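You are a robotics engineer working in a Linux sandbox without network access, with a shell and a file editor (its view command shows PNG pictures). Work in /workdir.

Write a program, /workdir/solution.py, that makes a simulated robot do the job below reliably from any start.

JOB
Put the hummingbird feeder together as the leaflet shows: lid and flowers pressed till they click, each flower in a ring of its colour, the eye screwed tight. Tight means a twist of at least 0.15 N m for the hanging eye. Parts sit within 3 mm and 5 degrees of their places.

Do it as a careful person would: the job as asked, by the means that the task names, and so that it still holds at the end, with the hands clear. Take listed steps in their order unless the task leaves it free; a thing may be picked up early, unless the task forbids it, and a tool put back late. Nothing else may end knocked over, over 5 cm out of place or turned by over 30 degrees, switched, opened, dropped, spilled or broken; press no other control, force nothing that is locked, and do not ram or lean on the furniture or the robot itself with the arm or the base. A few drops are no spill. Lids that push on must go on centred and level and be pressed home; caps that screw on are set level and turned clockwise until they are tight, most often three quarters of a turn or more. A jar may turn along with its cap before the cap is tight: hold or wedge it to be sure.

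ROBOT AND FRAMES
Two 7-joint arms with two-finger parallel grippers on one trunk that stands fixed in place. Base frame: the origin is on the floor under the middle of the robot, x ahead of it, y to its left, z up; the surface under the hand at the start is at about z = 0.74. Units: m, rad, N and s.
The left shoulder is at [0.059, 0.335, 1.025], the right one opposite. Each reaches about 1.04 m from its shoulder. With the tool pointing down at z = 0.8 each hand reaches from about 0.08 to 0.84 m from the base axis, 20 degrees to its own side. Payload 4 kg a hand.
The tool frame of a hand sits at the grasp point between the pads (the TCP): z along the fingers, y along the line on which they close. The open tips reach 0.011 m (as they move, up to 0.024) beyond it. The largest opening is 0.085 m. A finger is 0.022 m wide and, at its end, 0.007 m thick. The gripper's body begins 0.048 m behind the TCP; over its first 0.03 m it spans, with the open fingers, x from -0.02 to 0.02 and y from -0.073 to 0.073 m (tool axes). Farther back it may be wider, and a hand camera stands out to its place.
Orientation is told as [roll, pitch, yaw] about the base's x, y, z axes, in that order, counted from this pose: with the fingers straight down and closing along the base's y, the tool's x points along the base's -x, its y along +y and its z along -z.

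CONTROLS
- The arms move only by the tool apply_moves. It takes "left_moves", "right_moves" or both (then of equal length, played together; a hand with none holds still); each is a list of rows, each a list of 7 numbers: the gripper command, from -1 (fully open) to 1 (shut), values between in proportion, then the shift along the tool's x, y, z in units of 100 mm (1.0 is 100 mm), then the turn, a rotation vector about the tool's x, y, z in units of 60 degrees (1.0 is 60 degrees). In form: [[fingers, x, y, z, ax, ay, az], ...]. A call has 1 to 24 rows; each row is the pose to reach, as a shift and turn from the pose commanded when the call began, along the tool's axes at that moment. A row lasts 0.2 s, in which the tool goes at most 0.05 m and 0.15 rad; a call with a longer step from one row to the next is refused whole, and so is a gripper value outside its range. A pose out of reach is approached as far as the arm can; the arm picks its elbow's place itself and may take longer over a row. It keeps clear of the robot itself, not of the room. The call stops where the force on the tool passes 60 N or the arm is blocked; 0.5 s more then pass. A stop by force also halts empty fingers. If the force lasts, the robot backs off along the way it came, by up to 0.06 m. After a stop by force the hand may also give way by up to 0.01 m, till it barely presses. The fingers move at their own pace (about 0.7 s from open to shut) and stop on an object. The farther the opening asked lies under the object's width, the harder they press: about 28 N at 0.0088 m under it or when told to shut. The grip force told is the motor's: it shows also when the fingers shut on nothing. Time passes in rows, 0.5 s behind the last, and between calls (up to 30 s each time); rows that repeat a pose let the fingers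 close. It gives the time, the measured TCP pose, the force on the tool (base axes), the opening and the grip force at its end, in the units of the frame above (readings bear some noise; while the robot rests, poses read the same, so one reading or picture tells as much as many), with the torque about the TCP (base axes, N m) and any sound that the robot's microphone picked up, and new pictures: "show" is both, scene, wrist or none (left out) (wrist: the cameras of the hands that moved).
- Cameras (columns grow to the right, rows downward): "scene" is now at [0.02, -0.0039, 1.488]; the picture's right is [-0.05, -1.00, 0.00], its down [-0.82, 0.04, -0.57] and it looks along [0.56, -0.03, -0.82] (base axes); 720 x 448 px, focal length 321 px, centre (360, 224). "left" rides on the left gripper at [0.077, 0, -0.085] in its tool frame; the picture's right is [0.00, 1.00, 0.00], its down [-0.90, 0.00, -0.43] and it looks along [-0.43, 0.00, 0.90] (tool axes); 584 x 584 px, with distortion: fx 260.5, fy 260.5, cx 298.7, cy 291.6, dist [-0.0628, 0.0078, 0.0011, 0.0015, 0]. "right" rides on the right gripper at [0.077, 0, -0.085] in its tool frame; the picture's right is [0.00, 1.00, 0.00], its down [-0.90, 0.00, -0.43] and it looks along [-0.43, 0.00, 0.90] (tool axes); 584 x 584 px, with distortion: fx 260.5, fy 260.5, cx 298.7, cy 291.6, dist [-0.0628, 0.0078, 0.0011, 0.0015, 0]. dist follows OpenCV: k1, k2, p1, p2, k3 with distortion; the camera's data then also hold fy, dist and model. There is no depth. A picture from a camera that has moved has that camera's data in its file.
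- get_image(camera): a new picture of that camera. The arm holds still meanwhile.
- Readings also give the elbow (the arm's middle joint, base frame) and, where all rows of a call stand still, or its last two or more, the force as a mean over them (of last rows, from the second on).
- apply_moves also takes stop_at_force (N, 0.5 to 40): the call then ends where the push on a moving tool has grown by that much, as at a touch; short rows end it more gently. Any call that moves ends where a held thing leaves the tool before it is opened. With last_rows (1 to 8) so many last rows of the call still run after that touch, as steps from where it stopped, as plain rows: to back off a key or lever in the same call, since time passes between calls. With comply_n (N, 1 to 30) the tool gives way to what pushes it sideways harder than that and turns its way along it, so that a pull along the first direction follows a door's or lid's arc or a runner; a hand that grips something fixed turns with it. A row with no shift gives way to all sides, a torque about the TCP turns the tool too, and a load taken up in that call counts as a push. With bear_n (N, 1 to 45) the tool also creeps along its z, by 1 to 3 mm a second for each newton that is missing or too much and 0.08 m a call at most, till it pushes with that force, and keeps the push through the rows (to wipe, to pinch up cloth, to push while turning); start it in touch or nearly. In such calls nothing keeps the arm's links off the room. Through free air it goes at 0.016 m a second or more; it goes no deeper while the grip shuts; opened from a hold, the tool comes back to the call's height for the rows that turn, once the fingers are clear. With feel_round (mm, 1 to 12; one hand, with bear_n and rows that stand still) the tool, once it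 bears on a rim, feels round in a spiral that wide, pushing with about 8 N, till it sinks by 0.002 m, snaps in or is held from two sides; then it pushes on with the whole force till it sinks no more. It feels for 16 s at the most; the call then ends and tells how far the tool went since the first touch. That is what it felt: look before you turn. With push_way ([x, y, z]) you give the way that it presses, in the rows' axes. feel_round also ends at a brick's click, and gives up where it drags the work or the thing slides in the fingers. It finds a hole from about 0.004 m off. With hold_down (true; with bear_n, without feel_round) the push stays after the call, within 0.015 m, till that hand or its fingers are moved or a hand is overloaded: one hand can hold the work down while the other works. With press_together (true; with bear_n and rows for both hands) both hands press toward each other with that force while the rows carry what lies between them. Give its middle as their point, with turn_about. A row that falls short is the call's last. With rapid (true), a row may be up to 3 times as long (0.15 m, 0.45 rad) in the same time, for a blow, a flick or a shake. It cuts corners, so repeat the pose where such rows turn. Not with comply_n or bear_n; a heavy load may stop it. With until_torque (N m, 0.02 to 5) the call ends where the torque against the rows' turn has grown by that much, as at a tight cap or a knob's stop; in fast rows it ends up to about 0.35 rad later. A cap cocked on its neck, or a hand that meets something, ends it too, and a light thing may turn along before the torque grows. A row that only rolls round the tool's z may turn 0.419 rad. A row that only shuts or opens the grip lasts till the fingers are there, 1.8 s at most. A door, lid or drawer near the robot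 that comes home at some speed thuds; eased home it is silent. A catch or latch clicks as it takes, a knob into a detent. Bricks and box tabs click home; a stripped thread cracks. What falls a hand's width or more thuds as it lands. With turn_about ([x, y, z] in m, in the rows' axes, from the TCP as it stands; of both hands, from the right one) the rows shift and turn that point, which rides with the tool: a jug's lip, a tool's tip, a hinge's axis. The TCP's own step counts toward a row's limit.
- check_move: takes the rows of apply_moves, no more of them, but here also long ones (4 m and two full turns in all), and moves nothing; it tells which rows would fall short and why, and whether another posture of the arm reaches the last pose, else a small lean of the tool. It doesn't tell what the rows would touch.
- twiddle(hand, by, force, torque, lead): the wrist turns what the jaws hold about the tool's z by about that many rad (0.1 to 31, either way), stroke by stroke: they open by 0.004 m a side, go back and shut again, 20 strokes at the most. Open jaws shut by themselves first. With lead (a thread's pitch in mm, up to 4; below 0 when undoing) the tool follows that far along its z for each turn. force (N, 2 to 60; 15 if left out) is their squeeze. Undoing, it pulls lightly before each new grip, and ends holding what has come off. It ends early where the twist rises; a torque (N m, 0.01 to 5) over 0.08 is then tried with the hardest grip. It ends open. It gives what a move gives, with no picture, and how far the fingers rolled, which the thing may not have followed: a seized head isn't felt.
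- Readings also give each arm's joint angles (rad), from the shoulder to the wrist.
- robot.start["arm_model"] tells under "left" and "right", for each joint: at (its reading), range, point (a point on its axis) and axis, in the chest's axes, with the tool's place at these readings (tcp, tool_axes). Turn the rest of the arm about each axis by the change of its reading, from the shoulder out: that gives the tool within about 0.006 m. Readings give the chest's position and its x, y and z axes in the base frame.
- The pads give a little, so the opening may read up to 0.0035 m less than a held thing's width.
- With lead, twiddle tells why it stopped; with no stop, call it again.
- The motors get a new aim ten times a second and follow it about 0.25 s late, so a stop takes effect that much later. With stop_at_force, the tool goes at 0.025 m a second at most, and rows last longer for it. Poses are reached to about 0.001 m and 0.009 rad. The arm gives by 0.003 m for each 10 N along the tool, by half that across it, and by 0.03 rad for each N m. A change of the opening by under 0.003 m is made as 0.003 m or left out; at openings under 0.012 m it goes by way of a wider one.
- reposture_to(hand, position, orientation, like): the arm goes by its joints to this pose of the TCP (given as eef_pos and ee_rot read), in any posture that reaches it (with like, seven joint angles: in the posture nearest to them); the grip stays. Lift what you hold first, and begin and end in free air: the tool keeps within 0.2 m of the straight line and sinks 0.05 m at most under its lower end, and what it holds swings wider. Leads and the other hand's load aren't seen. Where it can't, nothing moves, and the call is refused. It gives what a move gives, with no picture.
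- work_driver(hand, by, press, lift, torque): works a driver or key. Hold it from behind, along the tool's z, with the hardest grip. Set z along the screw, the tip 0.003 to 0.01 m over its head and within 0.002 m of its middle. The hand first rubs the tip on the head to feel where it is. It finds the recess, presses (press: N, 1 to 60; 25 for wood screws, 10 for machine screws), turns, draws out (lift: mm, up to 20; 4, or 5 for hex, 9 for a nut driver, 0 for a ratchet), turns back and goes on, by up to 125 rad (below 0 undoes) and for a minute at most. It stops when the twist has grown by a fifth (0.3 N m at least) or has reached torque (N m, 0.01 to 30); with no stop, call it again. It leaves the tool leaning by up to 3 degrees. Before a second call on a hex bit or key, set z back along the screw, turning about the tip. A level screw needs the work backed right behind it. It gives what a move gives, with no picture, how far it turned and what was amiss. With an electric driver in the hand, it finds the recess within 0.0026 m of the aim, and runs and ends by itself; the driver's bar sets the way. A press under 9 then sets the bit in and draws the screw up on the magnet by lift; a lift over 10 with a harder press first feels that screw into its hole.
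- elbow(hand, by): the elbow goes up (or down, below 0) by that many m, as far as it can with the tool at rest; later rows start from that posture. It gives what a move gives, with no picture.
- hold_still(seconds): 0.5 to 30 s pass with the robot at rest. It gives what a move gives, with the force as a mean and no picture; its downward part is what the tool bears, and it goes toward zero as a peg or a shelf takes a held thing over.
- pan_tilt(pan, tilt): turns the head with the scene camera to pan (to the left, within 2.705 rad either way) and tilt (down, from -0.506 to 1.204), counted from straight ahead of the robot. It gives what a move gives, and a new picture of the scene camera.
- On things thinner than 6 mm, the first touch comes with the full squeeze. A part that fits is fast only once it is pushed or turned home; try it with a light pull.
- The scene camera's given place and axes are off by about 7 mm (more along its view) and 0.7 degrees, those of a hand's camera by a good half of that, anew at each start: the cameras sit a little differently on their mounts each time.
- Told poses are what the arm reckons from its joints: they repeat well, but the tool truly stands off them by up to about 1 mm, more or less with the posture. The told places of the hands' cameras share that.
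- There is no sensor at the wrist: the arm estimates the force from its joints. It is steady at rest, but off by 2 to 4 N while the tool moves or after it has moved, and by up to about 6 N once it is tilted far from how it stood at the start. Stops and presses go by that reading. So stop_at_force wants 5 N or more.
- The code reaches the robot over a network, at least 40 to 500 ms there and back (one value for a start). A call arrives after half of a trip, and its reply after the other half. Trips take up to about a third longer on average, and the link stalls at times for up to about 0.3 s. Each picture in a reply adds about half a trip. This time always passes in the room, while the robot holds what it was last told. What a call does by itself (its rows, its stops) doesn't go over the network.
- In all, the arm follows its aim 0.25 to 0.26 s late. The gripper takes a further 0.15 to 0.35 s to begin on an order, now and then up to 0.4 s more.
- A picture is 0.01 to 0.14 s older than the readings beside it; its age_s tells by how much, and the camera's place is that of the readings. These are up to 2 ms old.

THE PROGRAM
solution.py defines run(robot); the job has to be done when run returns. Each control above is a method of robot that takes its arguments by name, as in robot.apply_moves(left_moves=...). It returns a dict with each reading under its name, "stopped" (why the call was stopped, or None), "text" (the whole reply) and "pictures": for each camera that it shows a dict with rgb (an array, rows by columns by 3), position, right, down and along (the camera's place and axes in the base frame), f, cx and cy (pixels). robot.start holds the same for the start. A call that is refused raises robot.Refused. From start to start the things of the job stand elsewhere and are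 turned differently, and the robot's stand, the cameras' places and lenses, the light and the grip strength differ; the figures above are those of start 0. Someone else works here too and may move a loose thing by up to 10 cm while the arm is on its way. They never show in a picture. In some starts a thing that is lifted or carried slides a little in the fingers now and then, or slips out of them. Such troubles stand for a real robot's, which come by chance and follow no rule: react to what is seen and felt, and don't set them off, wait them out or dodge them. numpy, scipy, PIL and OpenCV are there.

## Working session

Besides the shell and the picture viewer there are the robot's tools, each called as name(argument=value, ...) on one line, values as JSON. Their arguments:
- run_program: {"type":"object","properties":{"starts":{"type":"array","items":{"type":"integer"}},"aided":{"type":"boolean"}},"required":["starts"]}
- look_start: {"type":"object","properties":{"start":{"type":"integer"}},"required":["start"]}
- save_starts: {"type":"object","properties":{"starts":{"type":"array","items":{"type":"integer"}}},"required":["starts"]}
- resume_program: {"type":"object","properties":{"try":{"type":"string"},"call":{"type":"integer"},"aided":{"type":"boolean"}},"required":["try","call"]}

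Start 0 reads:
clock: 0.0
left_eef_pos: [0.5019, 0.207, 1.0231]
left_ee_rot: [0.0, 0.002, -0.002]
left_ft_force: [0.0, 0.0, 0.0]
left_ft_torque: [0.0, 0.0, 0.0]
left_gripper_width: 0.0853
left_grasp_force: 0.0
left_joint angles: [-0.169, 0.464, -0.684, 1.442, 0.295, 1.34, 2.613]
left_elbow: [0.241, 0.368, 1.4031]
right_eef_pos: [0.5244, -0.1399, 0.9931]
right_ee_rot: [0.002, 0.0, 0.002]
right_ft_force: [0.0, 0.0, 0.0]
right_ft_torque: [0.0, 0.0, 0.0]
right_gripper_width: 0.0853
right_grasp_force: 0.1
right_joint angles: [-0.016, 0.597, -0.703, 1.351, 0.382, 1.33, 2.452]
right_elbow: [0.293, -0.341, 1.375]
chest position: [0.0001, 0.0001, 1.0249]
chest axes: [[1.0, -0.0002, 0.0], [0.0002, 1.0, 0.0], [0.0, 0.0, 1.0]]
head pan, tilt: [-0.051, 0.97]
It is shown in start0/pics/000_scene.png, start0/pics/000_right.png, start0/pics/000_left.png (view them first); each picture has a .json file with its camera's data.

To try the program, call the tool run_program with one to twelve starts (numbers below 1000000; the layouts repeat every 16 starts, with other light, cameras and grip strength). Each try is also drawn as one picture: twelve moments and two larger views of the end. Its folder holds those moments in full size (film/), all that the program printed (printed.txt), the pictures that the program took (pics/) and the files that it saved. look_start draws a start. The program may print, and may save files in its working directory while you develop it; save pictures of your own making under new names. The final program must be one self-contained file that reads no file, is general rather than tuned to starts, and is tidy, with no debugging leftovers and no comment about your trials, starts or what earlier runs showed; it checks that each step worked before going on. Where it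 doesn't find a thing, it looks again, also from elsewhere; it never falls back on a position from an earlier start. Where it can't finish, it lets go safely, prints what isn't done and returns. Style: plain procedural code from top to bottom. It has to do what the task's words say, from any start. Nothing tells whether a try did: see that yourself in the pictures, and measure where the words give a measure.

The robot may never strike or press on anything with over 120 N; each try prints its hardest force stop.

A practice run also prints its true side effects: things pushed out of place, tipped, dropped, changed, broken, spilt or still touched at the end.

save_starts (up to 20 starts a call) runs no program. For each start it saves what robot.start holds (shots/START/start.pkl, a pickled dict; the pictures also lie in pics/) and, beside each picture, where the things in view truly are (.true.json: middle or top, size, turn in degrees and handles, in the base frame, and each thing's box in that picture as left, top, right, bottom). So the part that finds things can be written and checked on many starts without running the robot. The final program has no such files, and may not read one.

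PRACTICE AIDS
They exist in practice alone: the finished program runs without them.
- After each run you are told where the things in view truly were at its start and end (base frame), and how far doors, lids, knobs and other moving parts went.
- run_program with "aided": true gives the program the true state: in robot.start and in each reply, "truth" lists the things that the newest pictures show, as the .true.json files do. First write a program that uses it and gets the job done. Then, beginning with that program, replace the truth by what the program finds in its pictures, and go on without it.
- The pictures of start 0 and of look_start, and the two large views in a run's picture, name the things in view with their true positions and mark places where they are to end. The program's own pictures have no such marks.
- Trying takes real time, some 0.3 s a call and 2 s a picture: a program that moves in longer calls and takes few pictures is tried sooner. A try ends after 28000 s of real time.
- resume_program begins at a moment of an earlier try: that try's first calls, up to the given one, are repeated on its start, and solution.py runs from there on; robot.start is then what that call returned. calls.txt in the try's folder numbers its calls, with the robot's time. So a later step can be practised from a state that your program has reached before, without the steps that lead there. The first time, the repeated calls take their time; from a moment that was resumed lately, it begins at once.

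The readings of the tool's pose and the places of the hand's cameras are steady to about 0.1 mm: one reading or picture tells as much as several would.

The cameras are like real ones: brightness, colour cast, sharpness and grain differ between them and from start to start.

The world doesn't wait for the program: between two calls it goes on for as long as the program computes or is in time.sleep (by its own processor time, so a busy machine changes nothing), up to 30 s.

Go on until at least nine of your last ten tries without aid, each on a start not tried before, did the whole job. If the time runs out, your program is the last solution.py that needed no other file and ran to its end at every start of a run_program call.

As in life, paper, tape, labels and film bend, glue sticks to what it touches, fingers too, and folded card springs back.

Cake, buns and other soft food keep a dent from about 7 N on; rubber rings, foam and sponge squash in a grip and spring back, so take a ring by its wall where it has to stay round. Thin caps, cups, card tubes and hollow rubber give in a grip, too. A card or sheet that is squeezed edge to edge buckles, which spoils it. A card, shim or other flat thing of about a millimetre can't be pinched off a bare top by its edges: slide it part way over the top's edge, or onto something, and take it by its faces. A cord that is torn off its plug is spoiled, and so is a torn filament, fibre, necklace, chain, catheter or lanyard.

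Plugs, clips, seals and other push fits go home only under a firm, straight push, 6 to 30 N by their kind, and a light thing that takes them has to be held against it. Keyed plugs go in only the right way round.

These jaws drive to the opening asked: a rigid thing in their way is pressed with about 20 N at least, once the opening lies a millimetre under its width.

```bash
cd /workdir; ls -laR . | head -50; cat start0/pics/*.json; nproc; free -g; python3 -c "import cv2, scipy, numpy; print(cv2.__version__, scipy.__version__, numpy.__version__)"
```

```text
.:
total 16
drwxr-xr-x  4 agent agent 4096 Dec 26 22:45 .
drwxr-xr-x 22 root  root  4096 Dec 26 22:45 ..
drwxr-xr-x  2 agent agent 4096 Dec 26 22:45 pics
drwxr-xr-x  3 agent agent 4096 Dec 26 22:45 start0

./pics:
total 8
drwxr-xr-x 2 agent agent 4096 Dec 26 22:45 .
drwxr-xr-x 4 agent agent 4096 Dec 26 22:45 ..

./start0:
total 12
drwxr-xr-x 3 agent agent 4096 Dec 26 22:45 .
drwxr-xr-x 4 agent agent 4096 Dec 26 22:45 ..
drwxr-xr-x 2 agent agent 4096 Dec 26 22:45 pics

./start0/pics:
total 1496
drwxr-xr-x 2 agent agent   4096 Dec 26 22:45 .
drwxr-xr-x 3 agent agent   4096 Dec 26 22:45 ..
-rw-r--r-- 1 agent agent    272 Jan  1  1970 000_left.json
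-rw-r--r-- 1 agent agent 494334 Jan  1  1970 000_left.png
-rw-r--r-- 1 agent agent    274 Jan  1  1970 000_right.json
-rw-r--r-- 1 agent agent 546049 Jan  1  1970 000_right.png
-rw-r--r-- 1 agent agent    197 Jan  1  1970 000_scene.json
-rw-r--r-- 1 agent agent 466218 Jan  1  1970 000_scene.png
{"position": [0.4248, 0.2082, 1.109], "right": [0.0011, 1.0, -0.0014], "down": [0.903, -0.0004, 0.4297], "along": [0.4297, -0.0016, -0.903], "f": 260.5, "cx": 298.7, "cy": 291.6, "fy": 260.5, "dist": [-0.0628, 0.0078, 0.0011, 0.0015, 0], "model": "radial", "age_s": 0.083}{"position": [0.4481, -0.1403, 1.0782], "right": [-0.0018, 1.0, 0.0008], "down": [0.9027, 0.0012, 0.4304], "along": [0.4304, 0.0014, -0.9027], "f": 260.5, "cx": 298.7, "cy": 291.6, "fy": 260.5, "dist": [-0.0628, 0.0078, 0.0011, 0.0015, 0], "model": "radial", "age_s": 0.095}{"position": [0.02, -0.0039, 1.488], "right": [-0.0511, -0.9987, 0.0], "down": [-0.8237, 0.0421, -0.5654], "along": [0.5647, -0.0289, -0.8248], "f": 321.2, "cx": 360.0, "cy": 224.0, "age_s": 0.082}2
               total        used        free      shared  buff/cache   available
Mem:               3           0           3           0           0           3
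Swap:              0           0           0
4.12.0 1.16.1 2.3.5
```

View /workdir/start0/pics/000_scene.png

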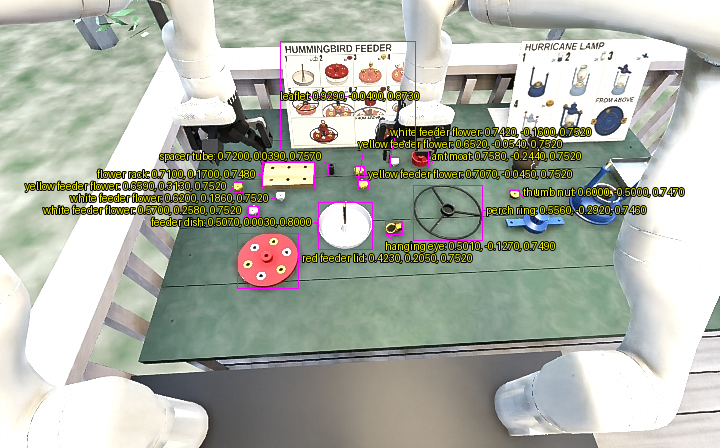

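View /workdir/start0/pics/000_right.png

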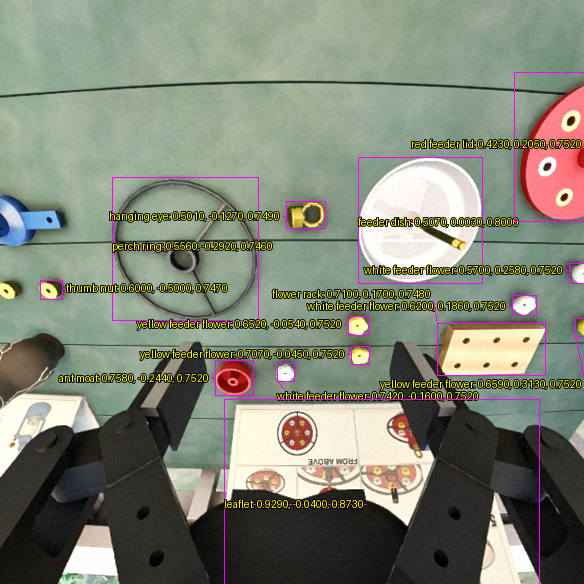

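View /workdir/start0/pics/000_left.png

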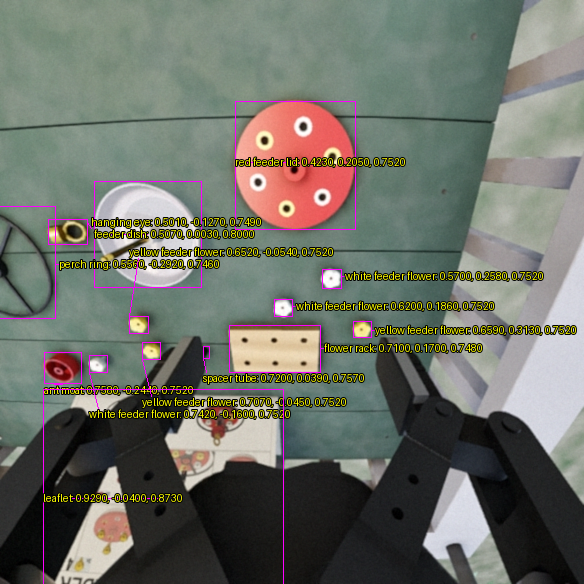

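save_starts(starts=[0,1,2,3,4,5,6,7,8,9,10,11,12,13,14,15])

```text
shots/0: start.pkl, pics/000_scene.true.json, pics/000_right.true.json, pics/000_left.true.json
shots/1: start.pkl, pics/000_scene.true.json, pics/000_right.true.json, pics/000_left.true.json
shots/2: start.pkl, pics/000_scene.true.json, pics/000_right.true.json, pics/000_left.true.json
shots/3: start.pkl, pics/000_scene.true.json, pics/000_right.true.json, pics/000_left.true.json
shots/4: start.pkl, pics/000_scene.true.json, pics/000_right.true.json, pics/000_left.true.json
shots/5: start.pkl, pics/000_scene.true.json, pics/000_right.true.json, pics/000_left.true.json
shots/6: start.pkl, pics/000_scene.true.json, pics/000_right.true.json, pics/000_left.true.json
shots/7: start.pkl, pics/000_scene.true.json, pics/000_right.true.json, pics/000_left.true.json
shots/8: start.pkl, pics/000_scene.true.json, pics/000_right.true.json, pics/000_left.true.json
shots/9: start.pkl, pics/000_scene.true.json, pics/000_right.true.json, pics/000_left.true.json
shots/10: start.pkl, pics/000_scene.true.json, pics/000_right.true.json, pics/000_left.true.json
shots/11: start.pkl, pics/000_scene.true.json, pics/000_right.true.json, pics/000_left.true.json
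shots/12: start.pkl, pics/000_scene.true.json, pics/000_right.true.json, pics/000_left.true.json
shots/13: start.pkl, pics/000_scene.true.json, pics/000_right.true.json, pics/000_left.true.json
shots/14: start.pkl, pics/000_scene.true.json, pics/000_right.true.json, pics/000_left.true.json
shots/15: start.pkl, pics/000_scene.true.json, pics/000_right.true.json, pics/000_left.true.json
```

look_start(start=1)

```text
clock: 0.0
left_eef_pos: [0.5028, 0.206, 1.0325]
left_ee_rot: [-0.002, -0.002, 0.0]
left_ft_force: [0.0, 0.0, 0.0]
left_ft_torque: [0.0, 0.0, 0.0]
left_gripper_width: 0.0853
left_grasp_force: 0.2
left_joint angles: [-0.126, 0.443, -0.614, 1.419, 0.255, 1.358, 2.644]
left_elbow: [0.2349, 0.3591, 1.406]
right_eef_pos: [0.4306, -0.1611, 1.0662]
right_ee_rot: [0.0, -0.002, 0.002]
right_ft_force: [0.0, 0.0, 0.0]
right_ft_torque: [0.0, 0.0, 0.0]
right_gripper_width: 0.0853
right_grasp_force: 0.0
right_joint angles: [-0.131, 0.321, -0.77, 1.503, 0.227, 1.407, 2.494]
right_elbow: [0.1868, -0.3541, 1.425]
chest position: [0.0001, 0.0, 1.0247]
chest axes: [[1.0, 0.0, 0.0], [0.0, 1.0, 0.0], [0.0, 0.0, 1.0]]
head pan, tilt: [-0.133, 0.99]
pictures: runs/002_start1/pics/000_scene.png, runs/002_start1/pics/000_right.png, runs/002_start1/pics/000_left.png
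```

```bash
cd /workdir; ls -R shots/0 runs; cat shots/0/pics/000_scene.true.json; python3 -c "
import pickle
d=pickle.load(open('shots/0/start.pkl','rb'))
for k,v in d.items():
    if k=='pictures':
        for c,p in v.items(): print(c,{a:(b if a!='rgb' else b.shape) for a,b in p.items()})
    else: print(k,repr(v))
"
```

```text
runs:
002_start1

runs/002_start1:
pics

runs/002_start1/pics:
000_left.json
000_left.png
000_right.json
000_right.png
000_scene.json
000_scene.png

shots/0:
pics
start.pkl

shots/0/pics:
000_left.json
000_left.png
000_left.true.json
000_right.json
000_right.png
000_right.true.json
000_scene.json
000_scene.png
000_scene.true.json
{"time_s": 0.0, "things": [{"name": "feeder dish", "centre": [0.507, 0.003, 0.8], "size": [0.144, 0.144, 0.12], "yaw": -112.0, "tilt": 0, "foot_top_z": [0.74, 0.86], "box": [318, 202, 372, 249]}, {"name": "perch ring", "centre": [0.556, -0.292, 0.746], "size": [0.197, 0.197, 0.015], "yaw": -13.0, "tilt": 0, "foot_top_z": [0.739, 0.754], "box": [413, 185, 482, 240]}, {"name": "spacer tube", "centre": [0.72, 0.039, 0.757], "size": [0.018, 0.018, 0.035], "yaw": -150.0, "tilt": 0, "foot_top_z": [0.74, 0.775], "box": [328, 163, 335, 175]}, {"name": "ant moat", "centre": [0.758, -0.244, 0.752], "size": [0.056, 0.055, 0.024], "yaw": 132.0, "tilt": 0, "foot_top_z": [0.74, 0.764], "box": [411, 151, 428, 167]}, {"name": "red feeder lid", "centre": [0.423, 0.205, 0.752], "size": [0.152, 0.152, 0.024], "yaw": -12.0, "tilt": 0, "foot_top_z": [0.74, 0.764], "box": [237, 233, 298, 288]}, {"name": "yellow feeder flower", "centre": [0.707, -0.045, 0.752], "size": [0.026, 0.026, 0.025], "yaw": -5.0, "tilt": 0, "foot_top_z": [0.74, 0.765], "box": [355, 166, 364, 176]}, {"name": "white feeder flower", "centre": [0.62, 0.186, 0.752], "size":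 [0.026, 0.026, 0.025], "yaw": -42.0, "tilt": 0, "foot_top_z": [0.74, 0.765], "box": [275, 191, 285, 201]}, {"name": "yellow feeder flower", "centre": [0.652, -0.054, 0.752], "size": [0.026, 0.026, 0.025], "yaw": 109.0, "tilt": 0, "foot_top_z": [0.74, 0.765], "box": [358, 180, 368, 189]}, {"name": "white feeder flower", "centre": [0.57, 0.258, 0.752], "size": [0.026, 0.026, 0.025], "yaw": 76.0, "tilt": 0, "foot_top_z": [0.74, 0.765], "box": [248, 206, 258, 216]}, {"name": "yellow feeder flower", "centre": [0.659, 0.313, 0.752], "size": [0.026, 0.026, 0.025], "yaw": 57.0, "tilt": 0, "foot_top_z": [0.74, 0.765], "box": [233, 182, 243, 192]}, {"name": "white feeder flower", "centre": [0.742, -0.16, 0.752], "size": [0.026, 0.026, 0.025], "yaw": -108.0, "tilt": 0, "foot_top_z": [0.74, 0.765], "box": [390, 157, 399, 167]}, {"name": "hanging eye", "centre": [0.501, -0.127, 0.749], "size": [0.037, 0.026, 0.047], "yaw": -176.0, "tilt": 108, "foot_top_z": [0.729, 0.769], "box": [385, 221, 402, 234]}, {"name": "flower rack", "centre": [0.71, 0.17, 0.748], "size": [0.15, 0.09, 0.016], "yaw": -90.0, "tilt": 0, "foot_top_z": [0.74, 0.756], "box": [262, 162, 314, 189]}, {"name": "thumb nut", "centre": [0.6, -0.5, 0.747], "size": [0.026, 0.026, 0.014], "yaw": -90.0, "tilt": 0, "foot_top_z": [0.74, 0.754], "box": [509, 190, 519, 199]}, {"name": "leaflet", "centre": [0.929, -0.04, 0.873], "size": [0.42, 0.193, 0.265], "yaw": -90.0, "tilt": 0, "foot_top_z": [0.74, 1.005], "box": [280, 41, 415, 149]}]}stopped None
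text 'clock: 0.0\nleft_eef_pos: [0.5019, 0.207, 1.0231]\nleft_ee_rot: [0.0, 0.002, -0.002]\nleft_ft_force: [0.0, 0.0, 0.0]\nleft_ft_torque: [0.0, 0.0, 0.0]\nleft_gripper_width: 0.0853\nleft_grasp_force: 0.0\nleft_joint angles: [-0.169, 0.464, -0.684, 1.442, 0.295, 1.34, 2.613]\nleft_elbow: [0.241, 0.368, 1.4031]\nright_eef_pos: [0.5244, -0.1399, 0.9931]\nright_ee_rot: [0.002, 0.0, 0.002]\nright_ft_force: [0.0, 0.0, 0.0]\nright_ft_torque: [0.0, 0.0, 0.0]\nright_gripper_width: 0.0853\nright_grasp_force: 0.1\nright_joint angles: [-0.016, 0.597, -0.703, 1.351, 0.382, 1.33, 2.452]\nright_elbow: [0.293, -0.341, 1.375]\nchest position: [0.0001, 0.0001, 1.0249]\nchest axes: [[1.0, -0.0002, 0.0], [0.0002, 1.0, 0.0], [0.0, 0.0, 1.0]]\nhead pan, tilt: [-0.051, 0.97]'
clock 0.0
left_eef_pos [0.5019, 0.207, 1.0231]
left_ee_rot [0.0, 0.002, -0.002]
left_ft_force [0.0, 0.0, 0.0]
left_ft_torque [0.0, 0.0, 0.0]
left_gripper_width 0.0853
left_grasp_force 0.0
left_joint angles [-0.169, 0.464, -0.684, 1.442, 0.295, 1.34, 2.613]
left_elbow [0.241, 0.368, 1.4031]
right_eef_pos [0.5244, -0.1399, 0.9931]
right_ee_rot [0.002, 0.0, 0.002]
right_ft_force [0.0, 0.0, 0.0]
right_ft_torque [0.0, 0.0, 0.0]
right_gripper_width 0.0853
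right_grasp_force 0.1
right_joint angles [-0.016, 0.597, -0.703, 1.351, 0.382, 1.33, 2.452]
right_elbow [0.293, -0.341, 1.375]
chest position [0.0001, 0.0001, 1.0249]
chest axes [[1.0, -0.0002, 0.0], [0.0002, 1.0, 0.0], [0.0, 0.0, 1.0]]
head pan, tilt [-0.051, 0.97]
scene {'position': array([ 0.02  , -0.0039,  1.488 ]), 'right': array([-0.0511, -0.9987,  0.    ]), 'down': array([-0.8237,  0.0421, -0.5654]), 'along': array([ 0.5647, -0.0289, -0.8248]), 'f': 321.2, 'cx': 360.0, 'cy': 224.0, 'age_s': 0.082, 'rgb': (448, 720, 3)}
right {'position': array([ 0.4481, -0.1403,  1.0782]), 'right': array([-1.8e-03,  1.0e+00,  8.0e-04]), 'down': array([0.9027, 0.0012, 0.4304]), 'along': array([ 0.4304,  0.0014, -0.9027]), 'f': 260.5, 'cx': 298.7, 'cy': 291.6, 'fy': 260.5, 'dist': array([-0.0628,  0.0078,  0.0011,  0.0015,  0.    ]), 'model': 'radial', 'age_s': 0.095, 'rgb': (584, 584, 3)}
left {'position': array([0.4248, 0.2082, 1.109 ]), 'right': array([ 0.0011,  1.    , -0.0014]), 'down': array([ 9.030e-01, -4.000e-04,  4.297e-01]), 'along': array([ 0.4297, -0.0016, -0.903 ]), 'f': 260.5, 'cx': 298.7, 'cy': 291.6, 'fy': 260.5, 'dist': array([-0.0628,  0.0078,  0.0011,  0.0015,  0.    ]), 'model': 'radial', 'age_s': 0.083, 'rgb': (584, 584, 3)}
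arm_model {'left': {'at': [-0.1693, 0.46461, -0.68469, 1.44112, 0.29444, 1.34129, 2.61189], 'range': [[-3.05433, 3.05433], [-2.19911, 2.19911], [-3.05433, 3.05433], [0.03491, 2.53073], [-3.05433, 3.05433], [-2.04204, 2.04204], [-3.05433, 3.05433]], 'point': [[0.06, 0.33, -0.1284], [0.0591, 0.3353, 0.0], [0.1509, 0.3575, 0.1881], [0.2412, 0.3679, 0.378], [0.4134, 0.2597, 0.3321], [0.5023, 0.2074, 0.3079], [0.502, 0.2072, 0.1405]], 'axis': [[0.0, 0.0, -1.0], [-0.1685, 0.9857, 0.0], [0.4417, 0.0755, 0.894], [0.4268, 0.8588, -0.2834], [0.8397, -0.4927, -0.2286], [0.5059, 0.8626, -0.0009], [-0.0013, -0.0002, -1.0]], 'slides': [False, False, False, False, False, False, False], 'tcp': [0.5018, 0.2071, -0.0016], 'tool_axes': [[-1.0, 0.0008, 0.0013], [0.0008, 1.0, -0.0003], [-0.0013, -0.0002, -1.0]]}, 'right': {'at': [-0.01553, 0.59725, -0.70424, 1.35071, 0.38258, 1.32959, 2.45184], 'range': [[-3.05433, 3.05433], [-2.19911, 2.19911], [-3.05433, 3.05433], [0.03491, 2.53073], [-3.05433, 3.05433], [-2.04204, 2.04204], [-3.05433, 3.05433]], 'point': [[0.06, -0.33, -0.1284], [0.0599, -0.3354, 0.0], [0.1781, -0.3436, 0.174], [0.2931, -0.3405, 0.3502], [0.4455, -0.2063, 0.303], [0.5246, -0.1405, 0.2778], [0.5245, -0.14, 0.1104]], 'axis': [[0.0, 0.0, 1.0], [0.0155, 0.9999, 0.0], [-0.5623, 0.0087, -0.8269], [-0.5235, 0.7703, 0.3641], [-0.7475, -0.6203, 0.2378], [-0.6383, 0.7698, 0.0016], [0.0002, -0.002, 1.0]], 'slides': [False, False, False, False, False, False, False], 'tcp': [0.5244, -0.1397, -0.0317], 'tool_axes': [[-1.0, -0.0026, 0.0002], [-0.0026, 1.0, 0.002], [-0.0002, 0.002, -1.0]]}}
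```

View /workdir/runs/002_start1/pics/000_scene.png

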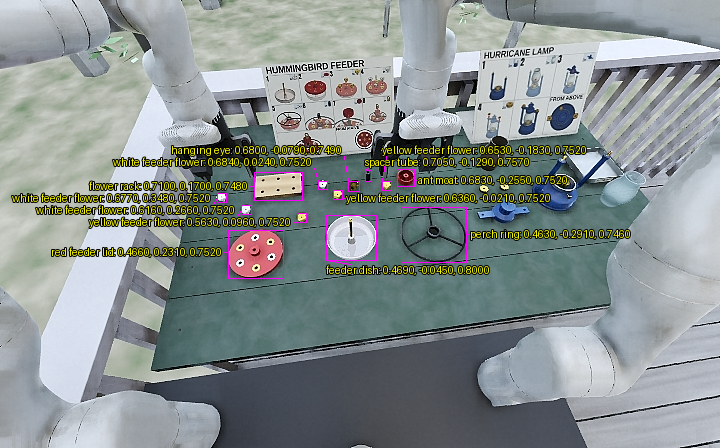

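```bash
cd /workdir; python3 -c "
import json
from collections import defaultdict
for s in range(16):
    th={}
    for c in ['scene','left','right']:
        for t in json.load(open(f'shots/{s}/pics/000_{c}.true.json'))['things']:
            th[(t['name'],tuple(t['centre']))]=t
    print('---',s)
    for k,t in sorted(th.items()):
        print('  ',t['name'],t['centre'],t['size'],t['yaw'],t['tilt'], [x for x in t if x not in ('name','centre','size','yaw','tilt','foot_top_z','box')] or '')
" | head -150
python3 -c "
import cv2,numpy as np
for g in range(2):
    ims=[cv2.imread(f'shots/{s}/pics/000_scene.png')[20:330,120:680] for s in range(8*g,8*g+8)]
    cv2.imwrite(f'pics/scenes{g}.png',np.vstack([np.hstack(ims[i:i+2]) for i in range(0,8,2)]))
"
```

```text
--- 0
   ant moat [0.758, -0.244, 0.752] [0.056, 0.055, 0.024] 132.0 0 
   feeder dish [0.507, 0.003, 0.8] [0.144, 0.144, 0.12] -112.0 0 
   flower rack [0.71, 0.17, 0.748] [0.15, 0.09, 0.016] -90.0 0 
   hanging eye [0.501, -0.127, 0.749] [0.037, 0.026, 0.047] -176.0 108 
   leaflet [0.929, -0.04, 0.873] [0.42, 0.193, 0.265] -90.0 0 
   perch ring [0.556, -0.292, 0.746] [0.197, 0.197, 0.015] -13.0 0 
   red feeder lid [0.423, 0.205, 0.752] [0.152, 0.152, 0.024] -12.0 0 
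   spacer tube [0.72, 0.039, 0.757] [0.018, 0.018, 0.035] -150.0 0 
   thumb nut [0.6, -0.5, 0.747] [0.026, 0.026, 0.014] -90.0 0 
   white feeder flower [0.57, 0.258, 0.752] [0.026, 0.026, 0.025] 76.0 0 
   white feeder flower [0.62, 0.186, 0.752] [0.026, 0.026, 0.025] -42.0 0 
   white feeder flower [0.742, -0.16, 0.752] [0.026, 0.026, 0.025] -108.0 0 
   yellow feeder flower [0.652, -0.054, 0.752] [0.026, 0.026, 0.025] 109.0 0 
   yellow feeder flower [0.659, 0.313, 0.752] [0.026, 0.026, 0.025] 57.0 0 
   yellow feeder flower [0.707, -0.045, 0.752] [0.026, 0.026, 0.025] -5.0 0 
--- 1
   ant moat [0.683, -0.255, 0.752] [0.056, 0.055, 0.024] 85.0 0 
   feeder dish [0.469, -0.045, 0.8] [0.144, 0.144, 0.12] 148.0 0 
   flower rack [0.71, 0.17, 0.748] [0.15, 0.09, 0.016] -90.0 0 
   hanging eye [0.68, -0.079, 0.749] [0.037, 0.026, 0.047] 69.0 108 
   perch ring [0.463, -0.291, 0.746] [0.197, 0.197, 0.015] -156.0 0 
   red feeder lid [0.466, 0.231, 0.752] [0.152, 0.152, 0.024] 65.0 0 
   spacer tube [0.705, -0.129, 0.757] [0.018, 0.018, 0.035] -175.0 0 
   white feeder flower [0.616, 0.266, 0.752] [0.026, 0.026, 0.025] -153.0 0 
   white feeder flower [0.677, 0.348, 0.752] [0.026, 0.026, 0.025] -173.0 0 
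   white feeder flower [0.684, 0.024, 0.752] [0.026, 0.026, 0.025] 155.0 0 
   yellow feeder flower [0.563, 0.096, 0.752] [0.026, 0.026, 0.025] -35.0 0 
   yellow feeder flower [0.636, -0.021, 0.752] [0.026, 0.026, 0.025] -9.0 0 
   yellow feeder flower [0.653, -0.183, 0.752] [0.026, 0.026, 0.025] -21.0 0 
--- 2
   ant moat [0.641, -0.214, 0.752] [0.056, 0.055, 0.024] -129.0 0 
   feeder dish [0.488, -0.02, 0.8] [0.144, 0.144, 0.12] -107.0 0 
   flower rack [0.71, 0.17, 0.748] [0.15, 0.09, 0.016] -90.0 0 
   hanging eye [0.76, -0.274, 0.749] [0.037, 0.026, 0.047] 128.0 108 
   perch ring [0.367, -0.265, 0.746] [0.197, 0.197, 0.015] 99.0 0 
   red feeder lid [0.546, 0.243, 0.752] [0.152, 0.152, 0.024] -26.0 0 
   spacer tube [0.642, -0.112, 0.757] [0.018, 0.018, 0.035] -8.0 0 
   white feeder flower [0.588, 0.103, 0.752] [0.026, 0.026, 0.025] -91.0 0 
   white feeder flower [0.67, 0.056, 0.752] [0.026, 0.026, 0.025] 147.0 0 
   white feeder flower [0.702, 0.383, 0.752] [0.026, 0.026, 0.025] 63.0 0 
   yellow feeder flower [0.61, 0.0, 0.752] [0.026, 0.026, 0.025] 71.0 0 
   yellow feeder flower [0.684, 0.299, 0.752] [0.026, 0.026, 0.025] 151.0 0 
   yellow feeder flower [0.733, 0.063, 0.752] [0.026, 0.026, 0.025] -79.0 0 
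--- 3
   ant moat [0.671, -0.199, 0.752] [0.056, 0.055, 0.024] 154.0 0 
   feeder dish [0.508, 0.119, 0.8] [0.144, 0.144, 0.12] -80.0 0 
   flower rack [0.71, 0.27, 0.748] [0.15, 0.09, 0.016] -90.0 0 
   hanging eye [0.73, -0.283, 0.749] [0.037, 0.026, 0.047] 154.0 108 
   perch ring [0.463, -0.171, 0.746] [0.197, 0.197, 0.015] 65.0 0 
   red feeder lid [0.408, 0.312, 0.752] [0.152, 0.152, 0.024] -16.0 0 
   spacer tube [0.68, 0.153, 0.757] [0.018, 0.018, 0.035] 29.0 0 
   white feeder flower [0.636, 0.088, 0.752] [0.026, 0.026, 0.025] -150.0 0 
   white feeder flower [0.707, 0.105, 0.752] [0.026, 0.026, 0.025] -168.0 0 
   white feeder flower [0.796, 0.271, 0.752] [0.026, 0.026, 0.025] -105.0 0 
   yellow feeder flower [0.627, 0.137, 0.752] [0.026, 0.026, 0.025] 81.0 0 
   yellow feeder flower [0.627, 0.281, 0.752] [0.026, 0.026, 0.025] -79.0 0 
   yellow feeder flower [0.682, 0.008, 0.752] [0.026, 0.026, 0.025] -43.0 0 
--- 4
   ant moat [0.763, -0.17, 0.752] [0.056, 0.055, 0.024] 51.0 0 
   feeder dish [0.5, -0.03, 0.8] [0.144, 0.144, 0.12] 115.0 0 
   flower rack [0.71, 0.17, 0.748] [0.15, 0.09, 0.016] -90.0 0 
   hanging eye [0.683, -0.096, 0.749] [0.037, 0.026, 0.047] 91.0 108 
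   lamp crown [0.5, -0.525, 0.776] [0.16, 0.067, 0.072] -90.0 0 
   perch ring [0.56, -0.287, 0.746] [0.197, 0.197, 0.015] 174.0 0 
   red feeder lid [0.408, 0.244, 0.752] [0.152, 0.152, 0.024] -110.0 0 
   spacer tube [0.773, -0.4, 0.757] [0.018, 0.018, 0.035] -82.0 0 
   thumb nut [0.6, -0.5, 0.747] [0.026, 0.026, 0.014] -90.0 0 
   white feeder flower [0.599, 0.253, 0.752] [0.026, 0.026, 0.025] -163.0 0 
   white feeder flower [0.635, 0.057, 0.752] [0.026, 0.026, 0.025] -21.0 0 
   white feeder flower [0.778, -0.076, 0.752] [0.026, 0.026, 0.025] -56.0 0 
   yellow feeder flower [0.699, 0.353, 0.752] [0.026, 0.026, 0.025] -40.0 0 
   yellow feeder flower [0.718, -0.027, 0.752] [0.026, 0.026, 0.025] -91.0 0 
   yellow feeder flower [0.798, 0.193, 0.752] [0.026, 0.026, 0.025] 21.0 0 
--- 5
   ant moat [0.774, -0.243, 0.752] [0.056, 0.055, 0.024] 5.0 0 
   feeder dish [0.455, 0.044, 0.8] [0.144, 0.144, 0.12] 113.0 0 
   hanging eye [0.645, -0.021, 0.749] [0.037, 0.026, 0.047] 122.0 108 
   lamp crown [0.5, -0.425, 0.776] [0.16, 0.067, 0.072] -90.0 0 
   perch ring [0.559, -0.199, 0.746] [0.197, 0.197, 0.015] 69.0 0 
   red feeder lid [0.531, 0.253, 0.752] [0.152, 0.152, 0.024] -170.0 0 
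   sooty cracked globe [0.71, -0.46, 0.795] [0.077, 0.077, 0.11] -90.0 0 
   spacer tube [0.577, -0.017, 0.757] [0.018, 0.018, 0.035] -80.0 0 
   thumb nut [0.6, -0.47, 0.747] [0.026, 0.026, 0.014] -90.0 0 
   thumb nut [0.6, -0.4, 0.747] [0.026, 0.026, 0.014] -90.0 0 
   white feeder flower [0.614, 0.095, 0.752] [0.026, 0.026, 0.025] 76.0 0 
   white feeder flower [0.758, 0.143, 0.752] [0.026, 0.026, 0.025] -109.0 0 
   white feeder flower [0.76, -0.065, 0.752] [0.026, 0.026, 0.025] 25.0 0 
   yellow feeder flower [0.669, 0.071, 0.752] [0.026, 0.026, 0.025] 84.0 0 
   yellow feeder flower [0.681, 0.233, 0.757] [0.026, 0.026, 0.025] -92.0 0 
   yellow feeder flower [0.796, 0.368, 0.752] [0.026, 0.026, 0.025] -124.0 0 
--- 6
   ant moat [0.751, -0.203, 0.752] [0.056, 0.055, 0.024] -64.0 0 
   feeder dish [0.466, 0.143, 0.8] [0.144, 0.144, 0.12] -137.0 0 
   flower rack [0.71, 0.37, 0.748] [0.15, 0.09, 0.016] -90.0 0 
   hanging eye [0.625, 0.131, 0.749] [0.037, 0.026, 0.047] -45.0 108 
   lamp crown [0.5, -0.325, 0.776] [0.16, 0.067, 0.072] -90.0 0 
   leaflet [0.929, 0.16, 0.873] [0.42, 0.193, 0.265] -90.0 0 
   perch ring [0.513, -0.079, 0.746] [0.197, 0.197, 0.015] -92.0 0 
   red feeder lid [0.509, 0.418, 0.752] [0.152, 0.152, 0.024] -138.0 0 
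   spacer tube [0.732, 0.066, 0.757] [0.018, 0.018, 0.035] 161.0 0 
   thumb nut [0.6, -0.3, 0.747] [0.026, 0.026, 0.014] -90.0 0 
   white feeder flower [0.685, 0.202, 0.752] [0.026, 0.026, 0.025] 156.0 0 
   white feeder flower [0.724, 0.147, 0.752] [0.026, 0.026, 0.025] -132.0 0 
   white feeder flower [0.787, 0.139, 0.752] [0.026, 0.026, 0.025] -82.0 0 
   yellow feeder flower [0.604, 0.56, 0.752] [0.026, 0.026, 0.025] -179.0 0 
   yellow feeder flower [0.757, 0.01, 0.752] [0.026, 0.026, 0.025] 141.0 0 
   yellow feeder flower [0.772, 0.184, 0.752] [0.026, 0.026, 0.025] -93.0 0 
--- 7
   ant moat [0.695, 0.037, 0.752] [0.056, 0.055, 0.024] -13.0 0 
   feeder dish [0.555, -0.04, 0.8] [0.144, 0.144, 0.12] -90.0 0 
   flower rack [0.71, 0.17, 0.748] [0.15, 0.09, 0.016] -90.0 0 
   hanging eye [0.731, -0.251, 0.749] [0.037, 0.026, 0.047] -167.0 108 
   perch ring [0.382, -0.26, 0.746] [0.197, 0.197, 0.015] 113.0 0 
   red feeder lid [0.376, 0.124, 0.752] [0.152, 0.152, 0.024] 2.0 0 
   spacer tube [0.755, -0.145, 0.757] [0.018, 0.018, 0.035] 150.0 0 
   white feeder flower [0.593, 0.095, 0.752] [0.026, 0.026, 0.025] 87.0 0 
   white feeder flower [0.677, -0.056, 0.752] [0.026, 0.026, 0.025] 116.0 0 
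   white feeder flower [0.704, -0.122, 0.752] [0.026, 0.026, 0.025] -179.0 0 
   yellow feeder flower [0.52, 0.115, 0.752] [0.026, 0.026, 0.025] -107.0 0 
   yellow feeder flower [0.696, 0.277, 0.752] [0.026, 0.026, 0.025] 16.0 0 
   yellow feeder flower [0.781, 0.058, 0.752] [0.026, 0.026, 0.025] -83.0 0 
--- 8
   ant moat [0.704, -0.375, 0.752] [0.056, 0.055, 0.024] 118.0 0 
   feeder dish [0.529, -0.051, 0.8] [0.144, 0.144, 0.12] -92.0 0 
   flower rack [0.71, 0.17, 0.748] [0.15, 0.09, 0.016] -90.0 0 
   hanging eye [0.699, -0.16, 0.749] [0.037, 0.026, 0.047] -105.0 108 
   lamp crown [0.5, -0.525, 0.776] [0.16, 0.067, 0.072] -90.0 0 
   perch ring [0.525, -0.3, 0.746] [0.197, 0.197, 0.015] -97.0 0 
   red feeder lid [0.434, 0.133, 0.752] [0.152, 0.152, 0.024] 167.0 0 
   spacer tube [0.721, -0.264, 0.757] [0.018, 0.018, 0.035] 94.0 0 
   thumb nut [0.6, -0.5, 0.747] [0.026, 0.026, 0.014] -90.0 0 
   white feeder flower [0.61, 0.224, 0.752] [0.026, 0.026, 0.025] -26.0 0 
   white feeder flower [0.688, -0.038, 0.752] [0.026, 0.026, 0.025] -165.0 0 
   white feeder flower [0.767, -0.136, 0.752] [0.026, 0.026, 0.025] 163.0 0 
   yellow feeder flower [0.686, 0.051, 0.752] [0.026, 0.026, 0.025] 60.0 0 
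   yellow feeder flower [0.731, 0.312, 0.752] [0.026, 0.026, 0.025] -4.0 0 
   yellow feeder flower [0.815, 0.213, 0.752] [0.026, 0.026, 0.025] 110.0 0 
--- 9
   ant moat [0.766, -0.002, 0.752] [0.056, 0.055, 0.024] 168.0 0 
   feeder dish [0.591, -0.061, 0.8] [0.144, 0.144, 0.12] 12.0 0 
   flower rack [0.71, 0.17, 0.748] [0.15, 0.09, 0.016] -90.0 0 
   hanging eye [0.762, -0.322, 0.749] [0.037, 0.026, 0.047] 106.0 108 
   lamp crown [0.5, -0.525, 0.776] [0.16, 0.067, 0.072] -90.0 0 
   perch ring [0.505, -0.298, 0.746] [0.197, 0.197, 0.015] -61.0 0 
   red feeder lid [0.417, 0.259, 0.752] [0.152, 0.152, 0.024] -92.0 0 
   spacer tube [0.671, -0.202, 0.757] [0.018, 0.018, 0.035] -151.0 0 
   thumb nut [0.6, -0.5, 0.747] [0.026, 0.026, 0.014] -90.0 0 
   white feeder flower [0.591, 0.147, 0.752] [0.026, 0.026, 0.025] 13.0 0 
   white feeder flower [0.631, 0.327, 0.752] [0.026, 0.026, 0.025] 46.0 0 Exception ignored on flushing sys.stdout:
BrokenPipeError: [Errno 32] Broken pipe
```

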